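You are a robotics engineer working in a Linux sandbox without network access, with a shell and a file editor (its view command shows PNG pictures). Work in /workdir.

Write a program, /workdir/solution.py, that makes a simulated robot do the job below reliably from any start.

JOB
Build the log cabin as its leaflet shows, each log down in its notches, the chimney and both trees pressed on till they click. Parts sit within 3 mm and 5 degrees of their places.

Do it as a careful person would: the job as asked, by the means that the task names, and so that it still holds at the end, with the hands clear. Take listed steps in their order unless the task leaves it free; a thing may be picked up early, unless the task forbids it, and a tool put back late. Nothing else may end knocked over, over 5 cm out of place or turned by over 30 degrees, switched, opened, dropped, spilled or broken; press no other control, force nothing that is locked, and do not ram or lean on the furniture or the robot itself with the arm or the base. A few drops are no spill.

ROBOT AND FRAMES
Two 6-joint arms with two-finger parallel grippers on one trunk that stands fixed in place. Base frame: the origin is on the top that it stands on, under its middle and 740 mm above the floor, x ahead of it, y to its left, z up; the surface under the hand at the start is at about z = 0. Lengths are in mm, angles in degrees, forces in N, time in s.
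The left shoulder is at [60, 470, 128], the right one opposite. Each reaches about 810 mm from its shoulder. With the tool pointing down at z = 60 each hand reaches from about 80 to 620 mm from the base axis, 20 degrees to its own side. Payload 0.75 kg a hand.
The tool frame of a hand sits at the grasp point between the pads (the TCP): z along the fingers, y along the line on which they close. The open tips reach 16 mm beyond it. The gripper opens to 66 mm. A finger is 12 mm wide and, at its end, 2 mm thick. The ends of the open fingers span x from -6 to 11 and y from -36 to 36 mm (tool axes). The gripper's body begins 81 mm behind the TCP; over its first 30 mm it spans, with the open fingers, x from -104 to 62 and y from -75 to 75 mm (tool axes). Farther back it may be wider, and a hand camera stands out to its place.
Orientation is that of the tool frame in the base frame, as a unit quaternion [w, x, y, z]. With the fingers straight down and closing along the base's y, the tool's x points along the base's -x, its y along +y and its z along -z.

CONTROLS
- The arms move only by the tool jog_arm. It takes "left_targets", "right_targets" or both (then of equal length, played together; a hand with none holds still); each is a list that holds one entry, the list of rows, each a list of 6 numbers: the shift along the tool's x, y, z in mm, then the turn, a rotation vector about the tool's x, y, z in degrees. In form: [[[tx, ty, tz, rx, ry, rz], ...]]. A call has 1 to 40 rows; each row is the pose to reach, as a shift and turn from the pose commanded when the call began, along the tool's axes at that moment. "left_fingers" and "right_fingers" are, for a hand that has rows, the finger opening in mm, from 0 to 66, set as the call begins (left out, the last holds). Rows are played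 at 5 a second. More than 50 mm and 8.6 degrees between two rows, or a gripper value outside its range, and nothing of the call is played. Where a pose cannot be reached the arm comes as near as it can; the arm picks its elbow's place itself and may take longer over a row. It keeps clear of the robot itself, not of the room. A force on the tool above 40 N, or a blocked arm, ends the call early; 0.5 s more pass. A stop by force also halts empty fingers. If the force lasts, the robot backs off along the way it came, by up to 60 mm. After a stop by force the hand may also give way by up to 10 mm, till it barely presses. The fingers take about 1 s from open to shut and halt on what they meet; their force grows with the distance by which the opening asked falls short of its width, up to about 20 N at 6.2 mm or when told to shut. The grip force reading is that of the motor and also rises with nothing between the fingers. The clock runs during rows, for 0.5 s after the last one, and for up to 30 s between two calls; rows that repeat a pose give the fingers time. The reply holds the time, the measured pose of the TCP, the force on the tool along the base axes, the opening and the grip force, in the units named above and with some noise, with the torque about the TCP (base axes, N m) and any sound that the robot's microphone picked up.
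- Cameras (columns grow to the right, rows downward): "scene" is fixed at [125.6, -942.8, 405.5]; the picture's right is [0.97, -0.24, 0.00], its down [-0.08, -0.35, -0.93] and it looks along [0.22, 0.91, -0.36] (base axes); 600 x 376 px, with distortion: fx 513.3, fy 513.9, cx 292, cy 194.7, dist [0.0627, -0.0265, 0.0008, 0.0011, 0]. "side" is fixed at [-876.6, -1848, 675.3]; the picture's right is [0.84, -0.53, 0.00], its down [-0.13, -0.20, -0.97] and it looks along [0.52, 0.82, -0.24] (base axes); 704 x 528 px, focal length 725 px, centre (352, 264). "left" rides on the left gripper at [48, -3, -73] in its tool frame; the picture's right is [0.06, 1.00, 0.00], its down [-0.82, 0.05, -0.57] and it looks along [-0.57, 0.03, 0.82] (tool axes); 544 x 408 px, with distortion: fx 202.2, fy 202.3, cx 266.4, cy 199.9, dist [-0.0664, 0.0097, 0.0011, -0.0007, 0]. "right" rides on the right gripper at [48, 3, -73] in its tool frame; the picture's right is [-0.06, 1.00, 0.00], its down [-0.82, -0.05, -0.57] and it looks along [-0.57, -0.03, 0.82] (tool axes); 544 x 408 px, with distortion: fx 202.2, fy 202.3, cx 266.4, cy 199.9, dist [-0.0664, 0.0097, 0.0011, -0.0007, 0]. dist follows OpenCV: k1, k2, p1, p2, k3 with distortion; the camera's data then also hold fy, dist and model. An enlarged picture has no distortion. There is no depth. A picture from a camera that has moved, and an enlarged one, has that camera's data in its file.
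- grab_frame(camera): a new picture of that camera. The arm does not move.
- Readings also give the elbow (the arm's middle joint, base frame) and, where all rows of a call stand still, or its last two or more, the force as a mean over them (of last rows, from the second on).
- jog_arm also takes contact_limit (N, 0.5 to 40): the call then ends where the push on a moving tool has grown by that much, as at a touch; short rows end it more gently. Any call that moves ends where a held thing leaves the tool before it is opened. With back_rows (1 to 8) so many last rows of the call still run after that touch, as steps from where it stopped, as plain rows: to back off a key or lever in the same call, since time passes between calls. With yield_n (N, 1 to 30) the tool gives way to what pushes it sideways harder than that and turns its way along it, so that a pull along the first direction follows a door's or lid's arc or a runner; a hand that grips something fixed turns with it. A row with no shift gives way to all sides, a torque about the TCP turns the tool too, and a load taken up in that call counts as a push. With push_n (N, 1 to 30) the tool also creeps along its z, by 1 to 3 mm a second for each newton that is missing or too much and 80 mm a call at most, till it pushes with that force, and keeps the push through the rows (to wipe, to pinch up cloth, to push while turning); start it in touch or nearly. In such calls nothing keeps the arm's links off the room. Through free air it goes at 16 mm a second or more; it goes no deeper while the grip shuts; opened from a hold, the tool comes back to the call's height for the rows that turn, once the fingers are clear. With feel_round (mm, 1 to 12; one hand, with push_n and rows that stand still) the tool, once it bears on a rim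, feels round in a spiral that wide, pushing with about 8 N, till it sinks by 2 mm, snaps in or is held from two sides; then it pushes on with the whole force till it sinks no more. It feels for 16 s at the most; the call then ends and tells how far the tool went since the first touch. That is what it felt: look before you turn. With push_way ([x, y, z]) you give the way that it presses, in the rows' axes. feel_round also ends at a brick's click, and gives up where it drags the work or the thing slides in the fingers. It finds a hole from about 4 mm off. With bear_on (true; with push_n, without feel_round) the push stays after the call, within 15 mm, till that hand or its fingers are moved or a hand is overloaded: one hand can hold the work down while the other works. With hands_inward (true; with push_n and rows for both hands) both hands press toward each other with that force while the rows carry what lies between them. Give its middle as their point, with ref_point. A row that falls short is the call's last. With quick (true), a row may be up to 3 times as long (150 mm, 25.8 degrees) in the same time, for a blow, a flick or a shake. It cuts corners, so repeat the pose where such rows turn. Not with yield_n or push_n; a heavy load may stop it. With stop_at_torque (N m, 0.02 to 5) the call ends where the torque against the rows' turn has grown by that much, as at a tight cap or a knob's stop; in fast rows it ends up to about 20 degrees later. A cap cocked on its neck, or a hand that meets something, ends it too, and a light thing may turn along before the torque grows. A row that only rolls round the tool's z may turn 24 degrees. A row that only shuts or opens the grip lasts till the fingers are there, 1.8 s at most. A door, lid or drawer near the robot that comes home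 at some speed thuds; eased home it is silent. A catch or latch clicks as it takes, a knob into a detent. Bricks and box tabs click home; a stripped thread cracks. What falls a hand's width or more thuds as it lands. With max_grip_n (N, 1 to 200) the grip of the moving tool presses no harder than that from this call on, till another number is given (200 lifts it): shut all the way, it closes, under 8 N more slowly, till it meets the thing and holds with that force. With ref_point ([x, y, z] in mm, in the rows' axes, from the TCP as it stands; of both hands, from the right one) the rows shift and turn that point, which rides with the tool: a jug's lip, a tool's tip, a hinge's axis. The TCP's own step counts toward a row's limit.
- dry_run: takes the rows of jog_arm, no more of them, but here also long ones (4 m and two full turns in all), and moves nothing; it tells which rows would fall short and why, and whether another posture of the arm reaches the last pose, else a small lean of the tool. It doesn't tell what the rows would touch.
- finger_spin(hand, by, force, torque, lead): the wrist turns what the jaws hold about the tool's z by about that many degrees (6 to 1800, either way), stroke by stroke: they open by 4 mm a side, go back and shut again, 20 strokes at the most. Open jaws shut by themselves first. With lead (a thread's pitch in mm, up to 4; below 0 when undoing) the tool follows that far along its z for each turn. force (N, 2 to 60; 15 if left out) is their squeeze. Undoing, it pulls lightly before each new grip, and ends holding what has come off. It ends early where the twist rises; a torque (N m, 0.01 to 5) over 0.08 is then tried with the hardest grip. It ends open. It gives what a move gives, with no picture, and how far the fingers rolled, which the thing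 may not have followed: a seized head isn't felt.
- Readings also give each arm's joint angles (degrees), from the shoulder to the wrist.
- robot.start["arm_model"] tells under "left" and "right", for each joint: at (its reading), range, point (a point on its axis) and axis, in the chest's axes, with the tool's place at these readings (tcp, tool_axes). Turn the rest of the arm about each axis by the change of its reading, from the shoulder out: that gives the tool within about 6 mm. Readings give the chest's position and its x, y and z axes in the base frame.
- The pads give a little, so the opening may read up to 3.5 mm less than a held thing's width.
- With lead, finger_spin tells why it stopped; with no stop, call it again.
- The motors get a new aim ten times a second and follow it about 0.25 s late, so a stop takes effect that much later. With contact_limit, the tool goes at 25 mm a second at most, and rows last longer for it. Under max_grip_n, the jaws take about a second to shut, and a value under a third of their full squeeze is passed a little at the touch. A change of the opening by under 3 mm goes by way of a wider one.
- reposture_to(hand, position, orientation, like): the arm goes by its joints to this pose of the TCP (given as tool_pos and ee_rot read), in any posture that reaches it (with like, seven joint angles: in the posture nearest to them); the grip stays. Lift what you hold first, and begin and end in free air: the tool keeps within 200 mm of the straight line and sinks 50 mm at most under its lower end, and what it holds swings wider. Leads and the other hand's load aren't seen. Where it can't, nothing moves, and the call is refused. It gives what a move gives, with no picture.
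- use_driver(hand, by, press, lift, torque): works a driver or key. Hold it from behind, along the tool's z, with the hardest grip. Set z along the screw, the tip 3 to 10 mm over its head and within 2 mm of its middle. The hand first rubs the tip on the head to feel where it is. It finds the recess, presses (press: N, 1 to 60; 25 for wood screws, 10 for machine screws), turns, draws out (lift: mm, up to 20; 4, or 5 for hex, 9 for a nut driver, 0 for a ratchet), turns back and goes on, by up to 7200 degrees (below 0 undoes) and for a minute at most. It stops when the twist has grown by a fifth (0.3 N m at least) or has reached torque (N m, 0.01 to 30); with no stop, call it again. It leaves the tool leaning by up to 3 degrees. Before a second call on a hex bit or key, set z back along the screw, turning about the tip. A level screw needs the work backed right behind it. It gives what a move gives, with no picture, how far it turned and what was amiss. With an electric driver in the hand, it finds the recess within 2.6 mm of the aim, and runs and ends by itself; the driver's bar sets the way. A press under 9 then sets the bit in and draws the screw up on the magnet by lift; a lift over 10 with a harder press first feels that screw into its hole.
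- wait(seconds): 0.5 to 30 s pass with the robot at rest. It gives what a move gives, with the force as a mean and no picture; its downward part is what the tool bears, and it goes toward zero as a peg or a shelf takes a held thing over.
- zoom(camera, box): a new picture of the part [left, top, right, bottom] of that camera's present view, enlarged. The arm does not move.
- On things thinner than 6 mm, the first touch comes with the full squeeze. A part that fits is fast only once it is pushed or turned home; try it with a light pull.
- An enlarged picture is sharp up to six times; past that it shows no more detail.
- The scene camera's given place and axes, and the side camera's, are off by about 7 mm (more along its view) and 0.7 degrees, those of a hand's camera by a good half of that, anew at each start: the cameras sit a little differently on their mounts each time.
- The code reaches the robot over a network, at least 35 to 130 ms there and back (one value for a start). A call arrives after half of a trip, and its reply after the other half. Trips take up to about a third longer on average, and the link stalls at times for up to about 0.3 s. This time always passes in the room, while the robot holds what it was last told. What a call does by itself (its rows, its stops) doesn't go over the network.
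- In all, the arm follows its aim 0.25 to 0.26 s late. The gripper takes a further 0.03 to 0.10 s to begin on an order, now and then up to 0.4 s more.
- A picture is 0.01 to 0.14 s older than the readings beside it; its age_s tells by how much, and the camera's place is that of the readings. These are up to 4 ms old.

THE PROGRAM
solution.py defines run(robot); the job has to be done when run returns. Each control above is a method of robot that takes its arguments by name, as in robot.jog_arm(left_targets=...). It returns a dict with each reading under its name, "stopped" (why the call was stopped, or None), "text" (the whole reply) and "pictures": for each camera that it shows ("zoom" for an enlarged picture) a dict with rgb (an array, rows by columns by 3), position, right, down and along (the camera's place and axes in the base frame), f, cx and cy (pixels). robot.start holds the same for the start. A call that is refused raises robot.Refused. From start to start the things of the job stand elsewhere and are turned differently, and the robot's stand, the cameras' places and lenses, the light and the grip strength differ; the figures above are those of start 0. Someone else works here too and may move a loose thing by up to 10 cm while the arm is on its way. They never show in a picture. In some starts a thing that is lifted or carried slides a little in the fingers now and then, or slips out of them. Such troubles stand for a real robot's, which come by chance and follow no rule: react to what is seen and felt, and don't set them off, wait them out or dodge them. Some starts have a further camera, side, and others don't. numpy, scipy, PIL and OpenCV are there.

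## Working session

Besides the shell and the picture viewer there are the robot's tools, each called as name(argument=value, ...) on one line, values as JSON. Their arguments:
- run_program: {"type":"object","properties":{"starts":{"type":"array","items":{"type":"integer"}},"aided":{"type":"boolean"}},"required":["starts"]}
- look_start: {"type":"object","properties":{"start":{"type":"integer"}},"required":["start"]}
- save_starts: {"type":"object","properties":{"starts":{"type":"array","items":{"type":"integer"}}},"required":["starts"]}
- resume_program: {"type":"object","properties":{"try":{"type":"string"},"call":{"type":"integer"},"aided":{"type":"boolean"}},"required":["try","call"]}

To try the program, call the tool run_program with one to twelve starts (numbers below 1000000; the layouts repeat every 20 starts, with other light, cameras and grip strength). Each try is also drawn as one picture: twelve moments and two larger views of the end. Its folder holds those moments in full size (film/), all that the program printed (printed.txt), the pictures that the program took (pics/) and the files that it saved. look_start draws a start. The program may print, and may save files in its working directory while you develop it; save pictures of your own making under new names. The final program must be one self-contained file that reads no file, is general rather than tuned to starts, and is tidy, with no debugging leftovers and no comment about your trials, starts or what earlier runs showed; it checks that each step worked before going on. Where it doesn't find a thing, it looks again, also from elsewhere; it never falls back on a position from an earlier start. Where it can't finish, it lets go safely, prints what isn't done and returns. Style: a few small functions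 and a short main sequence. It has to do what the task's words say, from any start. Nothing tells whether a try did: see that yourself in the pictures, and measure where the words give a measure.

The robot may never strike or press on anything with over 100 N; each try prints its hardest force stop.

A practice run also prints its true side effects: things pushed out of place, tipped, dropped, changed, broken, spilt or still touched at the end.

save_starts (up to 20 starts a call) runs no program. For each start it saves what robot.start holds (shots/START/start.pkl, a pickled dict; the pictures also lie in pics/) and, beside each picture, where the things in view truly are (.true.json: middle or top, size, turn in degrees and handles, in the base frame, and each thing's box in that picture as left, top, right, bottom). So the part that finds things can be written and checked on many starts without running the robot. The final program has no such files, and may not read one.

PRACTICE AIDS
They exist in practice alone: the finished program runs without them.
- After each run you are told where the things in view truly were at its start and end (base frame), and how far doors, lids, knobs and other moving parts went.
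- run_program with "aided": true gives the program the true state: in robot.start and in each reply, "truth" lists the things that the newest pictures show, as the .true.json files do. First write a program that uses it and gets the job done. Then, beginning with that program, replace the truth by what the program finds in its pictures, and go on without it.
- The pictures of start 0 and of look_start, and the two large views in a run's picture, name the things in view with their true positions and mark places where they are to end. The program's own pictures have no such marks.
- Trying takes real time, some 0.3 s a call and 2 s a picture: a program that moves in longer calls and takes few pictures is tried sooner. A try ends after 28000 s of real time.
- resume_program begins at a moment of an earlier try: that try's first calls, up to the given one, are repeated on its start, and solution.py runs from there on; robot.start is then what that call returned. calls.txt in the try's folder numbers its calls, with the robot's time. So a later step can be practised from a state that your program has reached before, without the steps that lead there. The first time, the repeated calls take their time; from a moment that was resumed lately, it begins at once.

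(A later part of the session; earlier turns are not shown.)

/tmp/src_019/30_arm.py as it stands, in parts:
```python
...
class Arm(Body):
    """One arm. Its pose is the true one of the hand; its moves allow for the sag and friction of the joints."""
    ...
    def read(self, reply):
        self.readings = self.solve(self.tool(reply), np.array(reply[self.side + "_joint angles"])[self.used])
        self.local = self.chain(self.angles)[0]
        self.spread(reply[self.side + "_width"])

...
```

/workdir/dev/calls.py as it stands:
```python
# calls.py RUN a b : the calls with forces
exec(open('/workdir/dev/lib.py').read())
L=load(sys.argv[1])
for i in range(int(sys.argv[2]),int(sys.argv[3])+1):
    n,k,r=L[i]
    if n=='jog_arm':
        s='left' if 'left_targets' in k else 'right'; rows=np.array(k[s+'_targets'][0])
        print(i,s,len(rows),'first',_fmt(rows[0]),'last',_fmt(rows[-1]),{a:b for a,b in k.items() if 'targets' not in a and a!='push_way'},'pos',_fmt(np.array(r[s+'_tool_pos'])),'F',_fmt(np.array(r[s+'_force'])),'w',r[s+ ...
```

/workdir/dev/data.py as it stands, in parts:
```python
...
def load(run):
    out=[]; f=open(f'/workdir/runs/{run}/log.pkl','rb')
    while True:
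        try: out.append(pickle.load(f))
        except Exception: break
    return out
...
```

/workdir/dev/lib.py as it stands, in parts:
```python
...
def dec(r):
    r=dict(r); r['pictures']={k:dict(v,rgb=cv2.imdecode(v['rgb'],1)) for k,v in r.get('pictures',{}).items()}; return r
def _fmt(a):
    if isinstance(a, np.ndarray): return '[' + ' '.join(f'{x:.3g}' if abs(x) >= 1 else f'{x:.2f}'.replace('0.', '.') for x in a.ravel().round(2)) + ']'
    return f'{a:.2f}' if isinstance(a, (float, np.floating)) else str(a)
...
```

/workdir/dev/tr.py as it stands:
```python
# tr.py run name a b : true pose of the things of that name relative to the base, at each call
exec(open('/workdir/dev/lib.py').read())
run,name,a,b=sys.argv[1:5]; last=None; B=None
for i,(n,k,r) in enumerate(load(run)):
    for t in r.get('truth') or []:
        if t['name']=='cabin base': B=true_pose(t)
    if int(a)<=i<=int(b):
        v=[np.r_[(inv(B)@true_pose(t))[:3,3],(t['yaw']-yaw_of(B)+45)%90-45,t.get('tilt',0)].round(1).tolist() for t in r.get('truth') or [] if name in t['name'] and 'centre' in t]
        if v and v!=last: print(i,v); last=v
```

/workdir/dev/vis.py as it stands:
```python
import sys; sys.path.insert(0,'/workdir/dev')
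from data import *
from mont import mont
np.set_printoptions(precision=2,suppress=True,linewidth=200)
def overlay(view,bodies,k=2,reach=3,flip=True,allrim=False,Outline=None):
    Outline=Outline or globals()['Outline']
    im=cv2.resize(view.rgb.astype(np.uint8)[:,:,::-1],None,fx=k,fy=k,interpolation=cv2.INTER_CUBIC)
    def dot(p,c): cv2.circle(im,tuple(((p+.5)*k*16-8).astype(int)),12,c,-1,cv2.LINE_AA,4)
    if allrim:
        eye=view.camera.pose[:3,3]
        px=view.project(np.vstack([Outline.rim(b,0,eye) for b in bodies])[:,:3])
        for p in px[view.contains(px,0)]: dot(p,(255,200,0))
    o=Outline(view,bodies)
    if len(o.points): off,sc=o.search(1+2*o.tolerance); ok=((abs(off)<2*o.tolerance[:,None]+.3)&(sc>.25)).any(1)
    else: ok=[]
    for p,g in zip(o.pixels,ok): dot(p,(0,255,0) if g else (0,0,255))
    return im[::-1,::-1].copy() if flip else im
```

```bash
cd /workdir; grep -B3 -A3 "it sank" runs/*/dev.txt | grep -v "look\|guess\|inspect" | cut -c6-200 | head -40; grep -h "DOWN\|PUSH\|SOUND\|PLAN tree" runs/019_start{32,33,35,36,44}/dev.txt | awk '/PLAN tree/{f=1} /^ *[0-9]+ +[0-9][0-9]? DOWN/{f=0} f' | cut -c1-110 | grep -v PLAN
```

```text
016_start5/dev.txt-  99  124 OVER [.74 .04 1.66 .02 .10 .06]
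016_start5/dev.txt: 100  127 STOP stopped in row 10 (right hand): it sank and bears again, or is held from two sides; the commanded pose is now the measured one
016_start5/dev.txt- 100  127 SOUND heard: snap
016_start5/dev.txt: 100  127 PUSH 10 [-.14 -.36 -.17 .10 .43 .01] stopped in row 10 (right hand): it sank and bears again, or is held from two sides; the commanded pose is now the measured one ['
016_start5/dev.txt: 101  142 STOP stopped in row 10 (right hand): it sank and bears again, or is held from two sides; the commanded pose is now the measured one
016_start5/dev.txt: 101  142 PUSH 18 [-1.27 .31 -1.52 1.72 2.93 -.18] stopped in row 10 (right hand): it sank and bears again, or is held from two sides; the commanded pose is now the measured on
016_start5/dev.txt: 102  160 STOP stopped in row 10 (right hand): it sank and bears again, or is held from two sides; the commanded pose is now the measured one
016_start5/dev.txt- 102  160 SOUND heard: pop
016_start5/dev.txt: 102  160 PUSH 26 [-3.9 .57 -7.88 .63 1.35 -.71] stopped in row 10 (right hand): it sank and bears again, or is held from two sides; the commanded pose is now the measured one 

016_start5/dev.txt- 141  214 OVER [-1.16 -.44 -.88 .01 .34 -.00]
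016_start5/dev.txt: 142  219 STOP stopped in row 10 (right hand): it sank and bears again, or is held from two sides; the commanded pose is now the measured one
016_start5/dev.txt- 142  219 SOUND heard: snap
016_start5/dev.txt: 142  219 PUSH 10 [.88 -.68 .26 .44 1.4 .05] stopped in row 10 (right hand): it sank and bears again, or is held from two sides; the commanded pose is now the measured one ['ti
016_start5/dev.txt: 143  236 STOP stopped in row 10 (right hand): it sank and bears again, or is held from two sides; the commanded pose is now the measured one
016_start5/dev.txt: 143  236 PUSH 18 [2.86 -1.14 -.97 1.9 3.02 .07] stopped in row 10 (right hand): it sank and bears again, or is held from two sides; the commanded pose is now the measured one 
016_start5/dev.txt: 144  254 STOP stopped in row 10 (right hand): it sank and bears again, or is held from two sides; the commanded pose is now the measured one
016_start5/dev.txt: 144  254 PUSH 26 [2.38 -.53 -2.71 3.13 4.12 -.11] stopped in row 10 (right hand): it sank and bears again, or is held from two sides; the commanded pose is now the measured on
 661  896 DOWN [-2.4 1.25 10.2 .75 .38 .09] False
 692  936 DOWN [-2.66 .37 9.97 1.27 .45 .19] False
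 706  949 DOWN [-.05 .44 9.19 .38 -.07 -.27] False
 755 1045 DOWN [-2.17 .87 9.85 .16 .59 -.03] False
 774 1066 DOWN [.33 -.24 7.72 1.08 -.09 .02] False
 775 1069 SOUND heard: snap
 775 1069 PUSH 8 [-.20 -1.02 -9.2] [-.12 -.02 -.01] None [-1.39, 2.18, 9.78]
 809 1120 DOWN [-.62 -.82 5.46 -.43 -.08 -.23] False
 810 1123 SOUND heard: snap
 810 1123 PUSH 8 [-.36 -.35 -5.11] [.01 -.14 -.12] None [-3.07, -1.85, 11.18]
 759 1002 DOWN [-1.72 -.05 10 .17 .11 .06] False
 774 1017 DOWN [.33 .08 7.12 .03 -.32 -.12] False
 775 1020 SOUND heard: snap
 775 1020 PUSH 8 [.30 -.10 -6.84] [.07 .21 .02] None [-1.77, -2.16, 10.11]
 811 1072 DOWN [.15 -1.23 5.32 -.18 .00 .13] False
 812 1075 SOUND heard: snap
 812 1075 PUSH 8 [-.24 .14 -4.67] [-.28 -.28 .07] None [-0.96, 0.91, 11.38]
  97  117 DOWN [.94 .38 1.24 .48 -.22 -.02] False
 126  155 DOWN [-.31 -.64 .32 -.19 .07 .26] False
 167  208 DOWN [1.23 .35 1.5 .09 -.02 -.14] False
 207  260 DOWN [-.44 -.28 1.87 -.12 -.09 -.23] False
 239  302 DOWN [.18 -.09 2.29 .01 -.38 .09] False
 271  342 DOWN [-.92 -.20 1.05 .42 -.77 -.21] False
 303  384 DOWN [-.43 -.61 1.56 .09 .20 .13] False
 338  427 DOWN [-.48 -.02 1.62 .27 .11 -.05] False
 366  464 DOWN [.32 .90 .07 .08 .19 -.11] False
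 406  515 DOWN [-.52 -.11 .64 .10 -.58 -.15] False
 442  563 DOWN [-.44 -1.26 .65 .04 -.20 .02] False
 471  604 DOWN [-.90 .37 .11 .03 .03 .10] False
 514  665 DOWN [-2.67 1.45 .14 .09 -.03 -.35] False
 521  671 DOWN [-.66 .43 .19 .09 -.17 .05] False
 555  723 DOWN [-1.24 -.12 7.44 .02 -.05 .07] False
 569  737 DOWN [-.02 .34 -.01 -.21 .52 -.10] False
 610  795 DOWN [-.02 -.03 1.25 -.12 .08 -.20] False
 638  832 DOWN [.24 -.29 7.42 .34 .48 -.15] False
 639  834 SOUND heard: snap
 639  834 PUSH 8 [.30 .35 -7.1] [.13 -1.19 -.11] None [6.75, 12.12, 9.11]
 670  892 DOWN [.63 -.16 4.77 .35 .51 .09] False
 671  895 SOUND heard: snap
 671  895 PUSH 8 [-.01 .21 -4.72] [.17 .68 -.24] None [-1.83, 0.47, 9.4]
 703  945 DOWN [.11 .17 5.38 .24 -.37 -.22] False
 704  947 SOUND heard: snap
 704  947 PUSH 8 [-.18 -.45 -5.79] [.03 .01 -.20] None [-0.74, -0.55, 11.4]
 586  856 DOWN [.03 .24 3.76 1.34 1.03 .18] False
 587  859 SOUND heard: snap
 587  859 PUSH 8 [.01 .87 -3.58] [-.13 .47 -.33] None [-2.24, -4.44, 10.25]
 621  911 DOWN [.25 -1.15 4.3 -.86 -.31 -.12] False
 622  914 SOUND heard: snap
 622  914 PUSH 8 [-.07 .35 -4] [-.20 -.27 -.05] None [-1.25, 1.86, 11.49]
  81  103 DOWN [.25 -1.01 1.67 .72 -.01 -.11] False
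 112  145 DOWN [.53 .37 .28 .44 -.04 .05] False
 143  189 DOWN [.45 -.88 .62 .03 .38 -.02] False
 173  229 DOWN [.70 -1.43 1.48 -.04 -.25 -.14] False
 188  245 DOWN [.36 -.12 1.27 -.60 .31 -.10] False
 218  283 DOWN [-.13 .57 -.10 .06 .10 -.19] False
 242  310 DOWN [-.40 .84 2.76 .37 -.51 .06] False
 280  366 DOWN [-.95 -.65 1.48 .04 -.14 -.23] False
 306  398 DOWN [-.94 -.98 .91 -.10 1.29 -.36] False
 330  427 DOWN [-.23 -.07 .68 -.06 -.54 -.06] False
 365  473 DOWN [-.69 .17 1 -.01 -.24 -.03] False
 395  519 DOWN [.61 .06 .52 -.30 -.28 .01] False
 436  583 DOWN [1.12 -.14 .48 -.02 .05 -.32] False
 463  620 DOWN [.95 .65 .69 -.05 .17 -.03] False
 495  669 DOWN [.00 .49 1.32 .32 .24 -.54] False
 532  724 DOWN [.40 -.10 1.71 -.09 -.10 -.37] False
 563  766 DOWN [.23 -.02 6.97 .04 .29 -.20] False
 564  769 SOUND heard: snap
 564  769 PUSH 8 [.16 -.11 -6.33] [-.52 -1.52 -.31] None [6.23, 14.46, 8.8]
 598  824 DOWN [-.15 -.17 3.41 -.03 -.00 -.15] False
 599  827 SOUND heard: snap
 599  827 PUSH 8 [.02 -.29 -3.59] [-.09 .58 .19] None [-2.9, 0.64, 10.24]
 633  881 DOWN [.46 -.81 3.16 -1.33 -.65 .03] False
 634  884 SOUND heard: snap
 634  884 PUSH 8 [-.18 -.06 -4.32] [.13 -.11 -.00] None [-1.99, -0.48, 11.28]
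```

```bash
cd /workdir; export OMP_NUM_THREADS=1; cat dev/drag.py | head -30; python3 dev/drag.py 019_start44 019_start35 019_start32 | cut -c1-170; awk '$1>=529 && $1<=571' runs/019_start44/dev.txt | grep -v "look\|guess" | cut -c1-150
```

```text
# drag.py RUN : when do placed parts truly move (raw truth, changes of >=1 mm) 
exec(open('/workdir/dev/lib.py').read())
for run in sys.argv[1:]:
    D=open(f'/workdir/runs/{run}/dev.txt').read().splitlines(); placed=[int(l.split()[0]) for l in D if 'PLACED' in l]; last={}; print(run,placed)
    for c,(n,k,r) in enumerate(load(run)):
        T=[t for t in r.get('truth') or [] if 'centre' in t and t['name'] in KIND]; out=[]
        for t in T:
            if t['name']=='cabin base': B=true_pose(t)
        for t in T:
            for i,(kind,place) in enumerate(LEAFLET):
                e=(inv(B)@true_pose(t))[:3,3]-place[:3,3]
                if KIND[t['name']][0] is kind and norm(e)<8 and i<len(placed) and c>=placed[i]-2:
                    v=np.array(t['centre'])
                    if i in last and abs(v-last[i]).max()>0: out.append(f'{i}:'+','.join(str(int(x)) for x in v-last[i]))
                    last[i]=v
        if len(out)>2: print(' ',c,n,'push' if 'push_n' in k else 'grip' if any('fingers' in x for x in k) else '',*out)
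019_start44 [85, 116, 147, 192, 222, 246, 284, 310, 334, 369, 399, 440, 467, 499, 536, 570, 605, 640]
  396 jog_arm grip 7:0,0,-1 5:0,0,-1 4:0,0,-1
  561 jog_arm  11:1,-1,0 12:1,0,0 14:1,0,0
019_start35 [101, 130, 171, 211, 243, 275, 307, 342, 370, 410, 446, 475, 525, 573, 614, 645, 677, 710]
  443 jog_arm grip 5:0,0,-1 7:0,0,-1 4:0,0,-1
  512 jog_arm  7:0,1,0 8:0,1,0 10:1,1,0 11:1,1,0
  543 jog_arm  5:1,0,0 7:1,0,0 9:1,0,0 11:1,0,0 12:1,0,0
  636 jog_arm  11:-1,-1,0 12:0,-1,0 14:-1,-1,0
019_start32 [76, 110, 138, 167, 194, 252, 288, 328, 360, 402, 433, 462, 509, 538, 607, 637, 781, 816]
  430 jog_arm grip 7:0,0,-1 6:0,0,-1 5:0,0,-1 4:0,0,-1
 529  722 inspect [.09 -.01 .03 -.02 -.04 -.03] doubt [.23 .21 .55 .12 .16 .23] True
 529  722 OVER [.74 -.29 -1.04 .03 -.22 -.07]
 532  724 inspect [.08 -.06 .02 -.03 -.02 -.04] doubt [.24 .21 .61 .13 .16 .24] True
 532  724 DOWN [.40 -.10 1.71 -.09 -.10 -.37] False
 536  728 inspect [.60 -.35 .65 .28 -.27 -.07] doubt [.43 .34 .32 .14 .23 .22] True
 536  728 PLACED roof [.59 -.53 .58 .18 -.17 -.46]
 536  728 PLAN chimney 1.96 right hold [-.71 .71 29.2] z [.27 .21 -.94] x [-.72 -.60 -.34] [27 -27 157 18 33 -45] [63 24 68 -8 70 25]
 536  728 travel right [226 -346 114] height 114.04
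 543  740 GRIPPED 17.90 20.74 [-.35 -.13 .13 .20 .04 .28]
 544  742 travel right [332 -4.71 218] height 82.96
 547  747 inspect [.37 -.46 -.08 -.46 -.33 .05] doubt [.58 .47 .75 1.31 1.43 .77] True
 550  749 inspect [-.13 .06 -.07 -.00 .08 .02] doubt [.48 .46 .66 1.18 1.11 .78] True
 550  749 OVER [-.97 .76 5.39 .23 .42 .21]
 551  752   settle [-1.89 .91 -.74] 0.49
 552  754   settle [.81 -.11 -3.39] 0.42
 553  756   settle [1.22 -.30 2.75] 0.27
 555  756 inspect [.06 -.14 -.00 -.02 -.00 -.01] doubt [.45 .44 .63 1.1 1.04 .80] True
 555  756 OVER [-.10 -1.43 -2.47 -.15 -.21 -.13]
 556  759   settle [-1.1 -.01 -.56] 0.24
 557  762   settle [.92 .07 -.33] 0.15
 558  764   settle [-.39 .58 .84] 0.13
 560  764 inspect [-.13 .18 -.00 .15 .08 -.02] doubt [.45 .43 .62 1.04 1.02 .81] True
 560  764 OVER [.38 .43 -.77 .03 .15 -.05]
 563  766 inspect [.03 -.18 -.04 -.11 -.04 -.00] doubt [.49 .42 .65 1.01 1.2 .84] True
 563  766 DOWN [.23 -.02 6.97 .04 .29 -.20] False
 564  769 SOUND heard: snap
 564  769 PUSH 8 [.16 -.11 -6.33] [-.52 -1.52 -.31] None [6.23, 14.46, 8.8]
 566  769 inspect [.38 -.34 .14 -.71 -.74 .01] doubt [.50 .41 .65 .99 1.25 .86] True
 570  773 inspect [1.64 -1.2 -1.17 -.03 -.14 -.03] doubt [.59 .48 .37 .90 1 1.33] True
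 570  773 PLACED chimney [3.86 .22 -4.96 -.16 .42 -.43]
 570  773 PLAN tree 6.61 right hold [3.17 -5.5 21.7] z [.58 .27 -.77] x [.69 .32 .64] [77 23 108 -27 81 -33] [83 47 62 -42 56 -102]
 570  773 travel right [219 -191 106] height 225.62
```

```bash
cd /workdir; export OMP_NUM_THREADS=1; python3 dev/tr.py 019_start44 "cabin roof" 555 575 | cut -c1-150; python3 dev/calls.py 019_start44 558 569 | cut -c1-220; python3 dev/show.py 019_start44 562 565 569 570; grep -h "PLACED chim" runs/01[89]*/dev.txt
```

```text
555 [[1.2, 20.2, 89.8, 0.0, 0.0]]
561 [[1.2, 21.2, 89.8, 0.0, 0.0]]
568 [[5.2, 20.5, 89.8, 0.0, 0.0]]
558 right 8 first [-1.93 -2.37 -3.26 .07 -.03 .11] last [-1.08 -3.05 .83 .11 -.06 .20] {} pos [331 -7.9 196] F [6.7 13.3 3.4] w 17.9 q [63.2 23.4 .00 66 -10 72.8 20.9] 
561 right 6 first [-.04 -.22 -.13 -.03 .01 -.01] last [3 .32 7.95 -.05 .02 -.04] {} pos [331 -8.1 191] F [6.5 13.7 3.5] w 17.9 q [63.2 23.2 .00 67.4 -10.1 71.5 21.2] 
564 right 8 first [.00 .00 .00 .00 .00 .00] last [.00 .00 .00 .00 .00 .00] {'push_n': 8} pos [331 -8.1 184] F [4.4 13.6 13] w 17.8 q [63.2 22.1 .00 70.6 -10.4 67.8 21.3] 
567 right 1 first [.00 .00 .00 .00 .00 .00] last [.00 .00 .00 .00 .00 .00] {'right_fingers': 27.8} pos [333 -10.6 180] F [.70 .30 -.20] w 27.6 q [62.9 22.1 .00 71.3 -10.5 67.4 21.8] 
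568 right 7 first [-5.17 -5 -16.8 -.57 -1.71 .97] last [-15 -5.74 -37.4 .01 .13 .84] {} pos [334 -15.6 223] F [-8.4 -16 -8] w 27.6 q [62.6 21.4 .00 64.2 -10 75.3 21] 
 597  715 PLACED chimney [-.38 .06 -4.79 .05 .50 -.84]
 866 1096 PLACED chimney [-.02 .58 .98 .79 -.08 -.24]
 562  774 PLACED chimney [.10 .19 1.32 .19 -.10 -.60]
 639  873 PLACED chimney [-.19 .21 1.01 1.04 -.24 -.00]
 676  877 PLACED chimney [-.48 .28 .90 .80 -.32 -.42]
 589  790 PLACED chimney [-.37 -.06 .49 -.18 .54 .40]
 637  851 PLACED chimney [-.22 .25 1.05 .66 -.54 -.28]
 729  951 PLACED chimney [-.20 .35 .78 .32 -.26 -.08]
 645  839 PLACED chimney [-.12 .36 .95 1.05 -.76 -.22]
 561  803 PLACED chimney [.11 .60 1.08 1.21 -.69 -.32]
 528  666 PLACED chimney [-.13 .30 .85 .80 -.57 -.06]
 570  773 PLACED chimney [3.86 .22 -4.96 -.16 .42 -.43]
```

View /tmp/m.png

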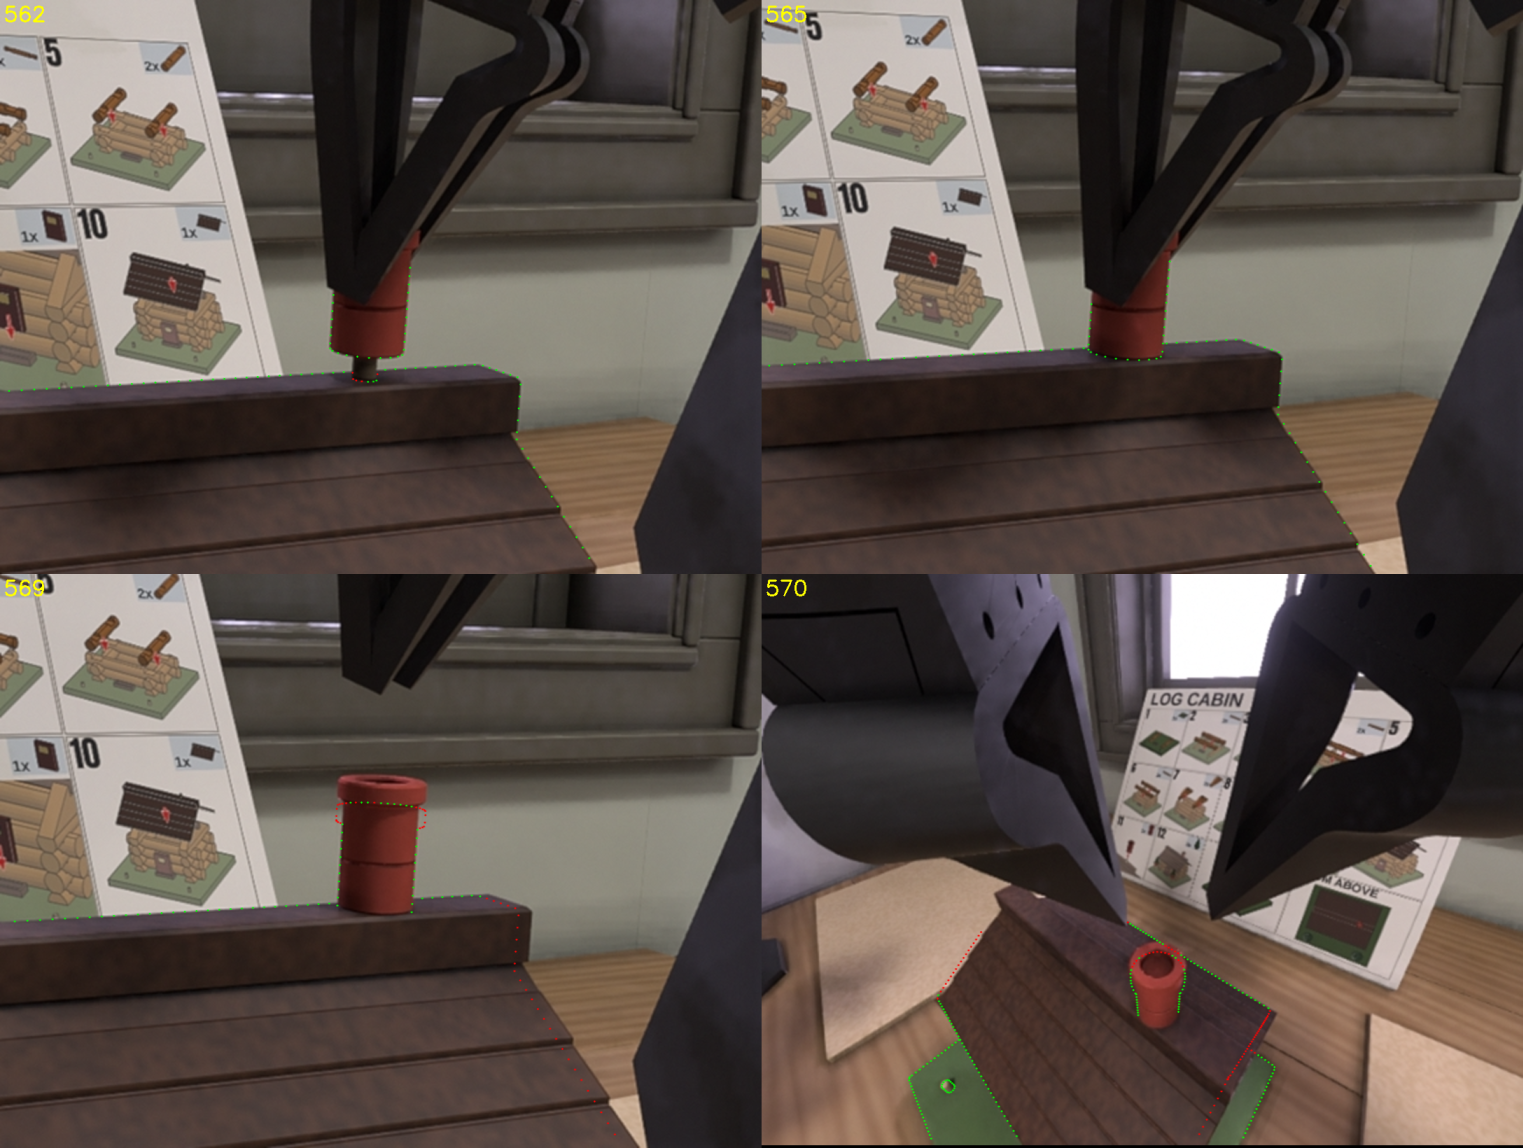

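```bash
cd /workdir; export OMP_NUM_THREADS=1; cat > /tmp/t.py <<'E'
exec(open('/workdir/dev/lib.py').read())
first=True
for run in ['019_start44','019_start35','019_start32','019_start36']:
    L=load(run)
    class Rb: start=dec(L[0][2])
    a=Arm(Rb,'right')
    for i,(n,k,r) in enumerate(L):
        if 'push_n' in k:
            if first: print([l for l in r['text'].split('\n') if not l.startswith(('left','chest'))]); first=False
            q=[]
            for j in (i-1,i,i+2,i+3): a.read(L[j][2]) if 'right_tool_pos' in L[j][2] else None; q.append((a.readings,a.pose))
            print(run,i,'push',_fmt(q[1][0]-q[0][0]),'wait',_fmt(q[2][0]-q[1][0]),'open',_fmt(q[3][0]-q[2][0]),_fmt((q[3][1]-q[2][1])[:3,3]),L[i][2]['right_force'],L[i+3][2]['right_force'])
E
python3 /tmp/t.py
```

```text
['time_s: 769.4', 'right_tool_pos: [331.2, -8.1, 184.2]', 'right_ee_rot: [0.185, -0.368, 0.91, 0.048]', 'right_force: [4.4, 13.6, 13.0]', 'right_mean force: [6.23, 14.46, 8.8]', 'right_wrist_torque: [-0.35, 0.25, -0.01]', 'right_width: 17.8', 'right_finger_force: 23.1', 'right_joint angles: [63.2, 22.1, 0.0, 70.6, -10.4, 67.8, 21.3]', 'right_elbow: [136.5, -321.0, 382.9]', "right joints allow a turn about the tool's z of: [150.0, -190.0]", 'heard: snap']
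019_start44 564 push [9.52 -4.04 15.2 -10.4 -31.5 -32.1] wait [.00 .00 .00 .00 .00 .00] open [-.28 .03 .68 .03 -.29 .32] [1.5 -2.5 -4.3] [4.4, 13.6, 13.0] [0.7, 0.3, -0.2]
019_start44 599 push [21.3 24.7 -9.19 -33.3 -11.5 -126] wait [.00 .00 .00 .00 .00 .00] open [-.09 .38 .27 .18 -.78 -.16] [-.40 .50 -5.7] [-4.1, -5.4, 9.7] [-1.0, -1.8, 3.9]
019_start44 634 push [-7.33 -21.6 29.7 20.1 1.15 179] wait [.00 .00 .00 .00 .00 .00] open [.00 .14 .09 -.03 -.34 .01] [-.10 .50 -1.5] [-1.9, -2.9, 9.3] [-0.9, 3.1, 5.1]
019_start35 639 push [-2 -7.1 20.1 3.97 -35.5 -72.9] wait [.00 .00 .00 .00 .00 .00] open [.02 -.01 .05 -.04 -.15 -.04] [.10 .30 -.00] [5.6, 10.7, 12.7] [1.0, 2.0, 1.3]
019_start35 671 push [25.9 26.7 -11.3 -48.7 -9.37 -87.5] wait [.00 .00 .00 .00 .00 .00] open [.03 .11 -.20 .08 .26 -.26] [-.10 -.10 -.20] [-3.1, -3.9, 11.4] [-1.1, -12.4, -0.5]
019_start35 704 push [-5.56 -15.1 19.6 22.9 14.9 26.8] wait [.00 .00 .00 .00 .00 .00] open [-.02 .00 .01 .10 -.14 -.03] [-.10 .40 -.20] [-1.2, 0.2, 13.6] [0.1, 5.9, 0.6]
019_start32 631 push [3.22 .44 8.15 3.11 -31.2 -60] wait [.00 .00 .00 .00 .00 .00] open [.01 -.02 .06 -.04 -.16 -.05] [.20 .20 -.00] [5.9, 10.6, 12.2] [1.5, 1.7, 2.8]
019_start32 775 push [25.3 24 -10.6 -35.2 -4.11 -96.9] wait [.00 .00 .00 .00 .00 .00] open [.00 .10 -.22 .02 .21 -.09] [.10 .10 .10] [-1.7, 2.1, 12.3] [-1.6, -10.7, -1.1]
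019_start32 810 push [-9.22 -23.8 37.8 10.9 -11.7 171] wait [.00 .00 .00 .00 .00 .00] open [-.02 .01 -.02 .04 -.11 -.03] [.10 .40 .00] [-3.8, -4.1, 7.7] [2.2, 6.2, 2.5]
019_start36 555 push [-1 -15.1 34.5 5.38 -42.7 -71.7] wait [.00 .00 .00 .00 .00 .00] open [.03 .04 .02 -.28 .06 -.32] [.30 -.50 -.70] [8.6, 13.0, 13.2] [3.4, 4.8, 4.4]
019_start36 587 push [26.1 21.7 -1.87 -50.7 -16.6 -83.9] wait [.00 .00 .00 .00 .00 .00] open [.02 -.09 .22 -.26 -.23 .15] [-.10 .10 .20] [-3.8, -9.9, 11.0] [-0.9, -6.7, -0.6]
019_start36 622 push [-8.1 -19.9 26.9 22.2 2.52 176] wait [.00 .00 .00 .00 .00 .00] open [.02 .03 -.05 -.01 .12 -.12] [-.10 -.10 .00] [-2.0, -0.8, 8.0] [0.2, -3.2, -1.4]
```

```bash
cd /workdir; export OMP_NUM_THREADS=1; grep "FOUND door\|PLACED door" runs/019_start{33,32}/dev.txt | cut -c1-150; python3 dev/show.py 019_start33 $(grep "FOUND door" runs/019_start33/dev.txt | awk '{print $1}') 618 620 627 662 820 raw
```

```text
runs/019_start33/dev.txt:  50   46 FOUND door 0.98 [325 -165 35] 93.78 [-.00 -.00 1]
runs/019_start33/dev.txt: 663  864 PLACED door [-.63 .02 -.41 -.24 -.10 .13]
runs/019_start32/dev.txt:  39   41 FOUND door 1.00 [342 -205 33.6] -99.16 [.00 .00 1]
runs/019_start32/dev.txt: 538  719 PLACED door [.23 .11 -.19 -.20 -.10 .15]
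```

View /tmp/m.png

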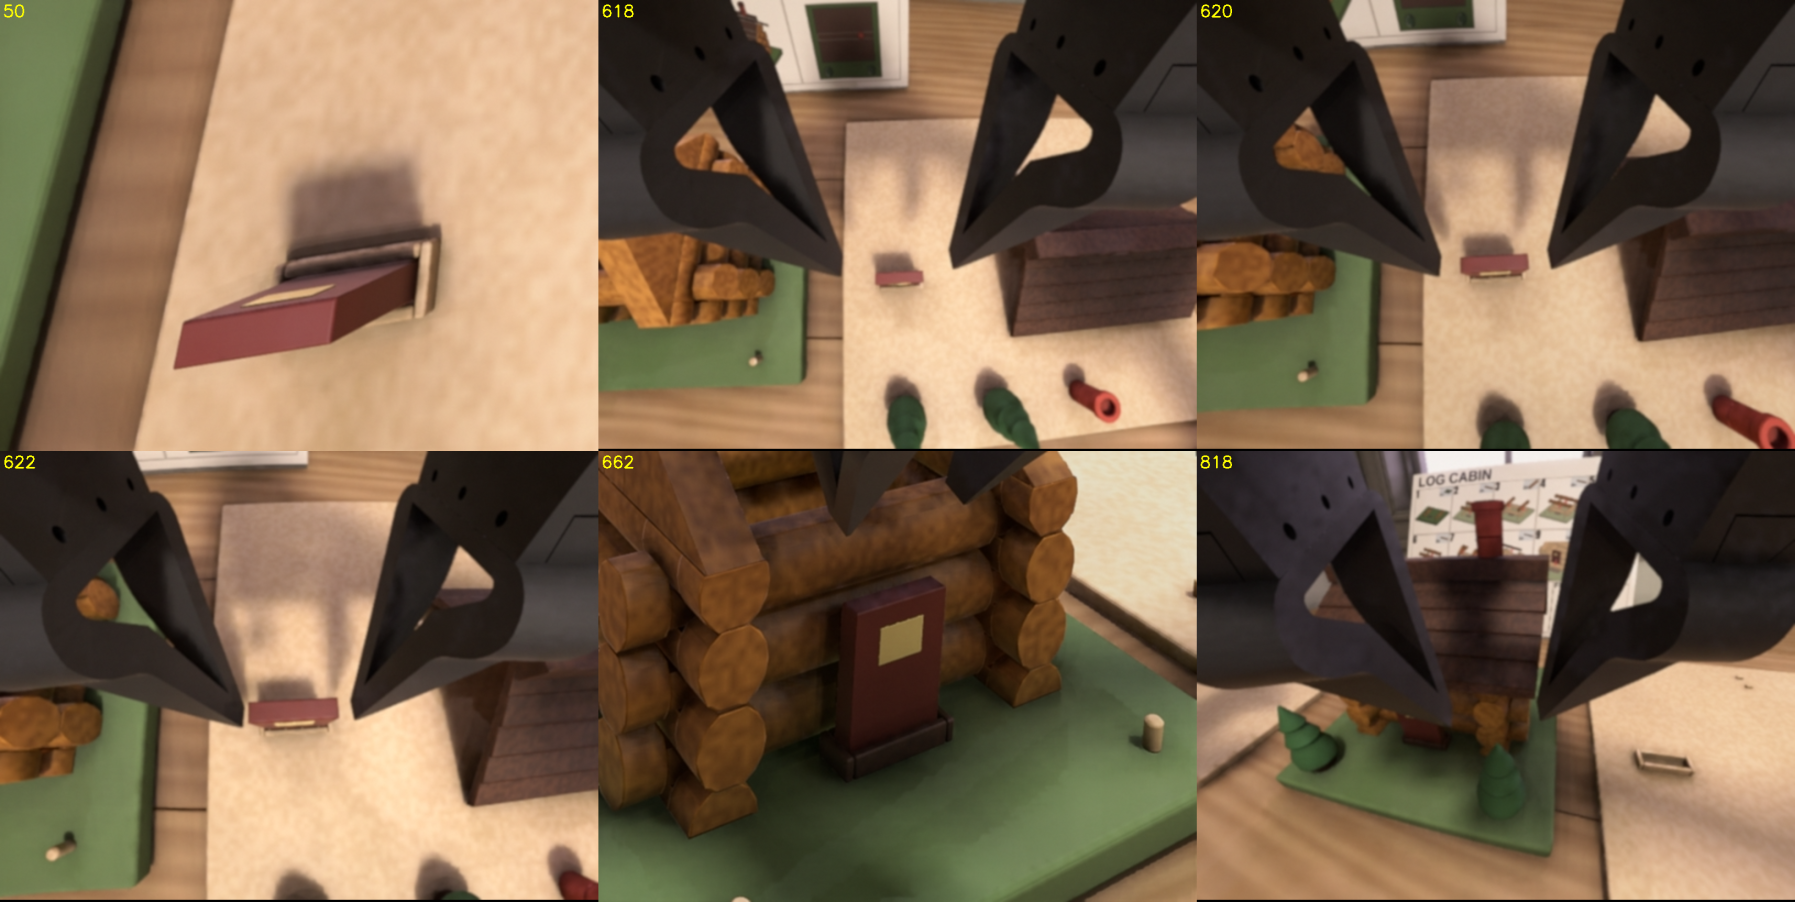

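```bash
cd /workdir; cat > solution.py <<'E'
import numpy as np
from scipy.spatial.transform import Rotation
def run(robot):
    r=robot.wait(seconds=0.5); p=np.array(r['right_tool_pos']); t=r['time_s']
    R=Rotation.from_quat(np.roll(r['right_ee_rot'],-1)).as_matrix()
    for kw in [dict(push_n=8,push_way=(-R[2]).tolist(),feel_round=4),{},dict(right_fingers=38)]:
        r=robot.jog_arm(right_targets=[np.zeros((8 if 'push_n' in kw else 2,6)).tolist()],**kw)
        print(round(r['time_s']-t,1),(r['right_tool_pos']-p).round(1),r['right_force'],r['stopped'],[l for l in r['text'].split('\n') if not l.startswith(('left','right','chest','time'))])
E
```

```text
(no output)
```

resume_program(try="019_start37", call=569)

```text
start 37: the program ran to its end; ended at 740 s after 4 calls; force stops 0; side effects: none; picture: runs/020_start37/film.png
truly, at the start (base frame, mm): cabin base middle [324.0, 54.0, 15.0], turned -91.0 degrees; long log middle [231.0, 277.0, 21.0], turned -86.0 degrees; long log middle [284.0, 281.0, 21.0], turned -86.0 degrees; short log middle [219.0, 457.0, 21.0], turned -86.0 degrees; short log middle [272.0, 460.0, 21.0], turned -86.0 degrees; long log middle [337.0, 284.0, 21.0], turned -86.0 degrees; long log middle [390.0, 288.0, 21.0], turned -86.0 degrees; short log middle [325.0, 464.0, 21.0], turned -86.0 degrees; short log middle [378.0, 468.0, 21.0], turned -86.0 degrees; long log middle [443.0, 292.0, 21.0], turned -86.0 degrees; long log middle [495.0, 295.0, 21.0], turned -86.0 degrees; gable middle [438.0, 472.0, 37.0], turned -86.0 degrees; gable middle [453.0, -163.0, 37.0], turned -87.0 degrees; ridge pole middle [460.0, -333.0, 16.0], turned -87.0 degrees; cabin door panel middle [312.0, -150.0, 35.0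], turned -87.0 degrees; cabin roof middle [335.0, -334.0, 46.0], turned -87.0 degrees
truly, at the end (base frame, mm): cabin base middle [324.0, 54.0, 15.0], turned -91.0 degrees; long log middle [306.0, 55.0, 30.0], turned -91.0 degrees; long log middle [306.0, 53.0, 53.0], turned -91.0 degrees; short log middle [342.0, -7.0, 65.0], turned 179.0 degrees; short log middle [344.0, 113.0, 65.0], turned -1.0 degrees; long log middle [306.0, 54.0, 77.0], turned -91.0 degrees; long log middle [380.0, 52.0, 53.0], turned -91.0 degrees; short log middle [342.0, -7.0, 42.0], turned -1.0 degrees; short log middle [345.0, 113.0, 42.0], turned -1.0 degrees; long log middle [380.0, 52.0, 30.0], turned -92.0 degrees; long log middle [381.0, 53.0, 77.0], turned -91.0 degrees; gable middle [345.0, 113.0, 105.0], turned -1.0 degrees; gable middle [343.0, -6.0, 105.0], turned 179.0 degrees; ridge pole middle [343.0, 55.0, 126.0], turned -91.0 degrees; cabin door panel middle [285.0, 56.0, 44.0], turned -91.0 degrees; cabin roof middle [344.0, 54.0, 127.0], turned -91.0 degrees
7.0 [-3.1 -5.2 -9.8] [-1.6, -6.8, 1.6] stopped in row 8 (right hand): it sank and bears again, or is held from two sides; the commanded pose is now the measured one ['the right tool went since the first touch: [-3.0, -5.0, -9.8]', 'stopped in row 8 (right hand): it sank and bears again, or is held from two sides; the commanded pose is now the measured one']
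7.9 [-3.  -5.3 -9.6] [-1.0, -4.2, -0.2] None []
9.1 [ -4.   -5.4 -10. ] [-1.4, -8.3, -0.9] None []
```

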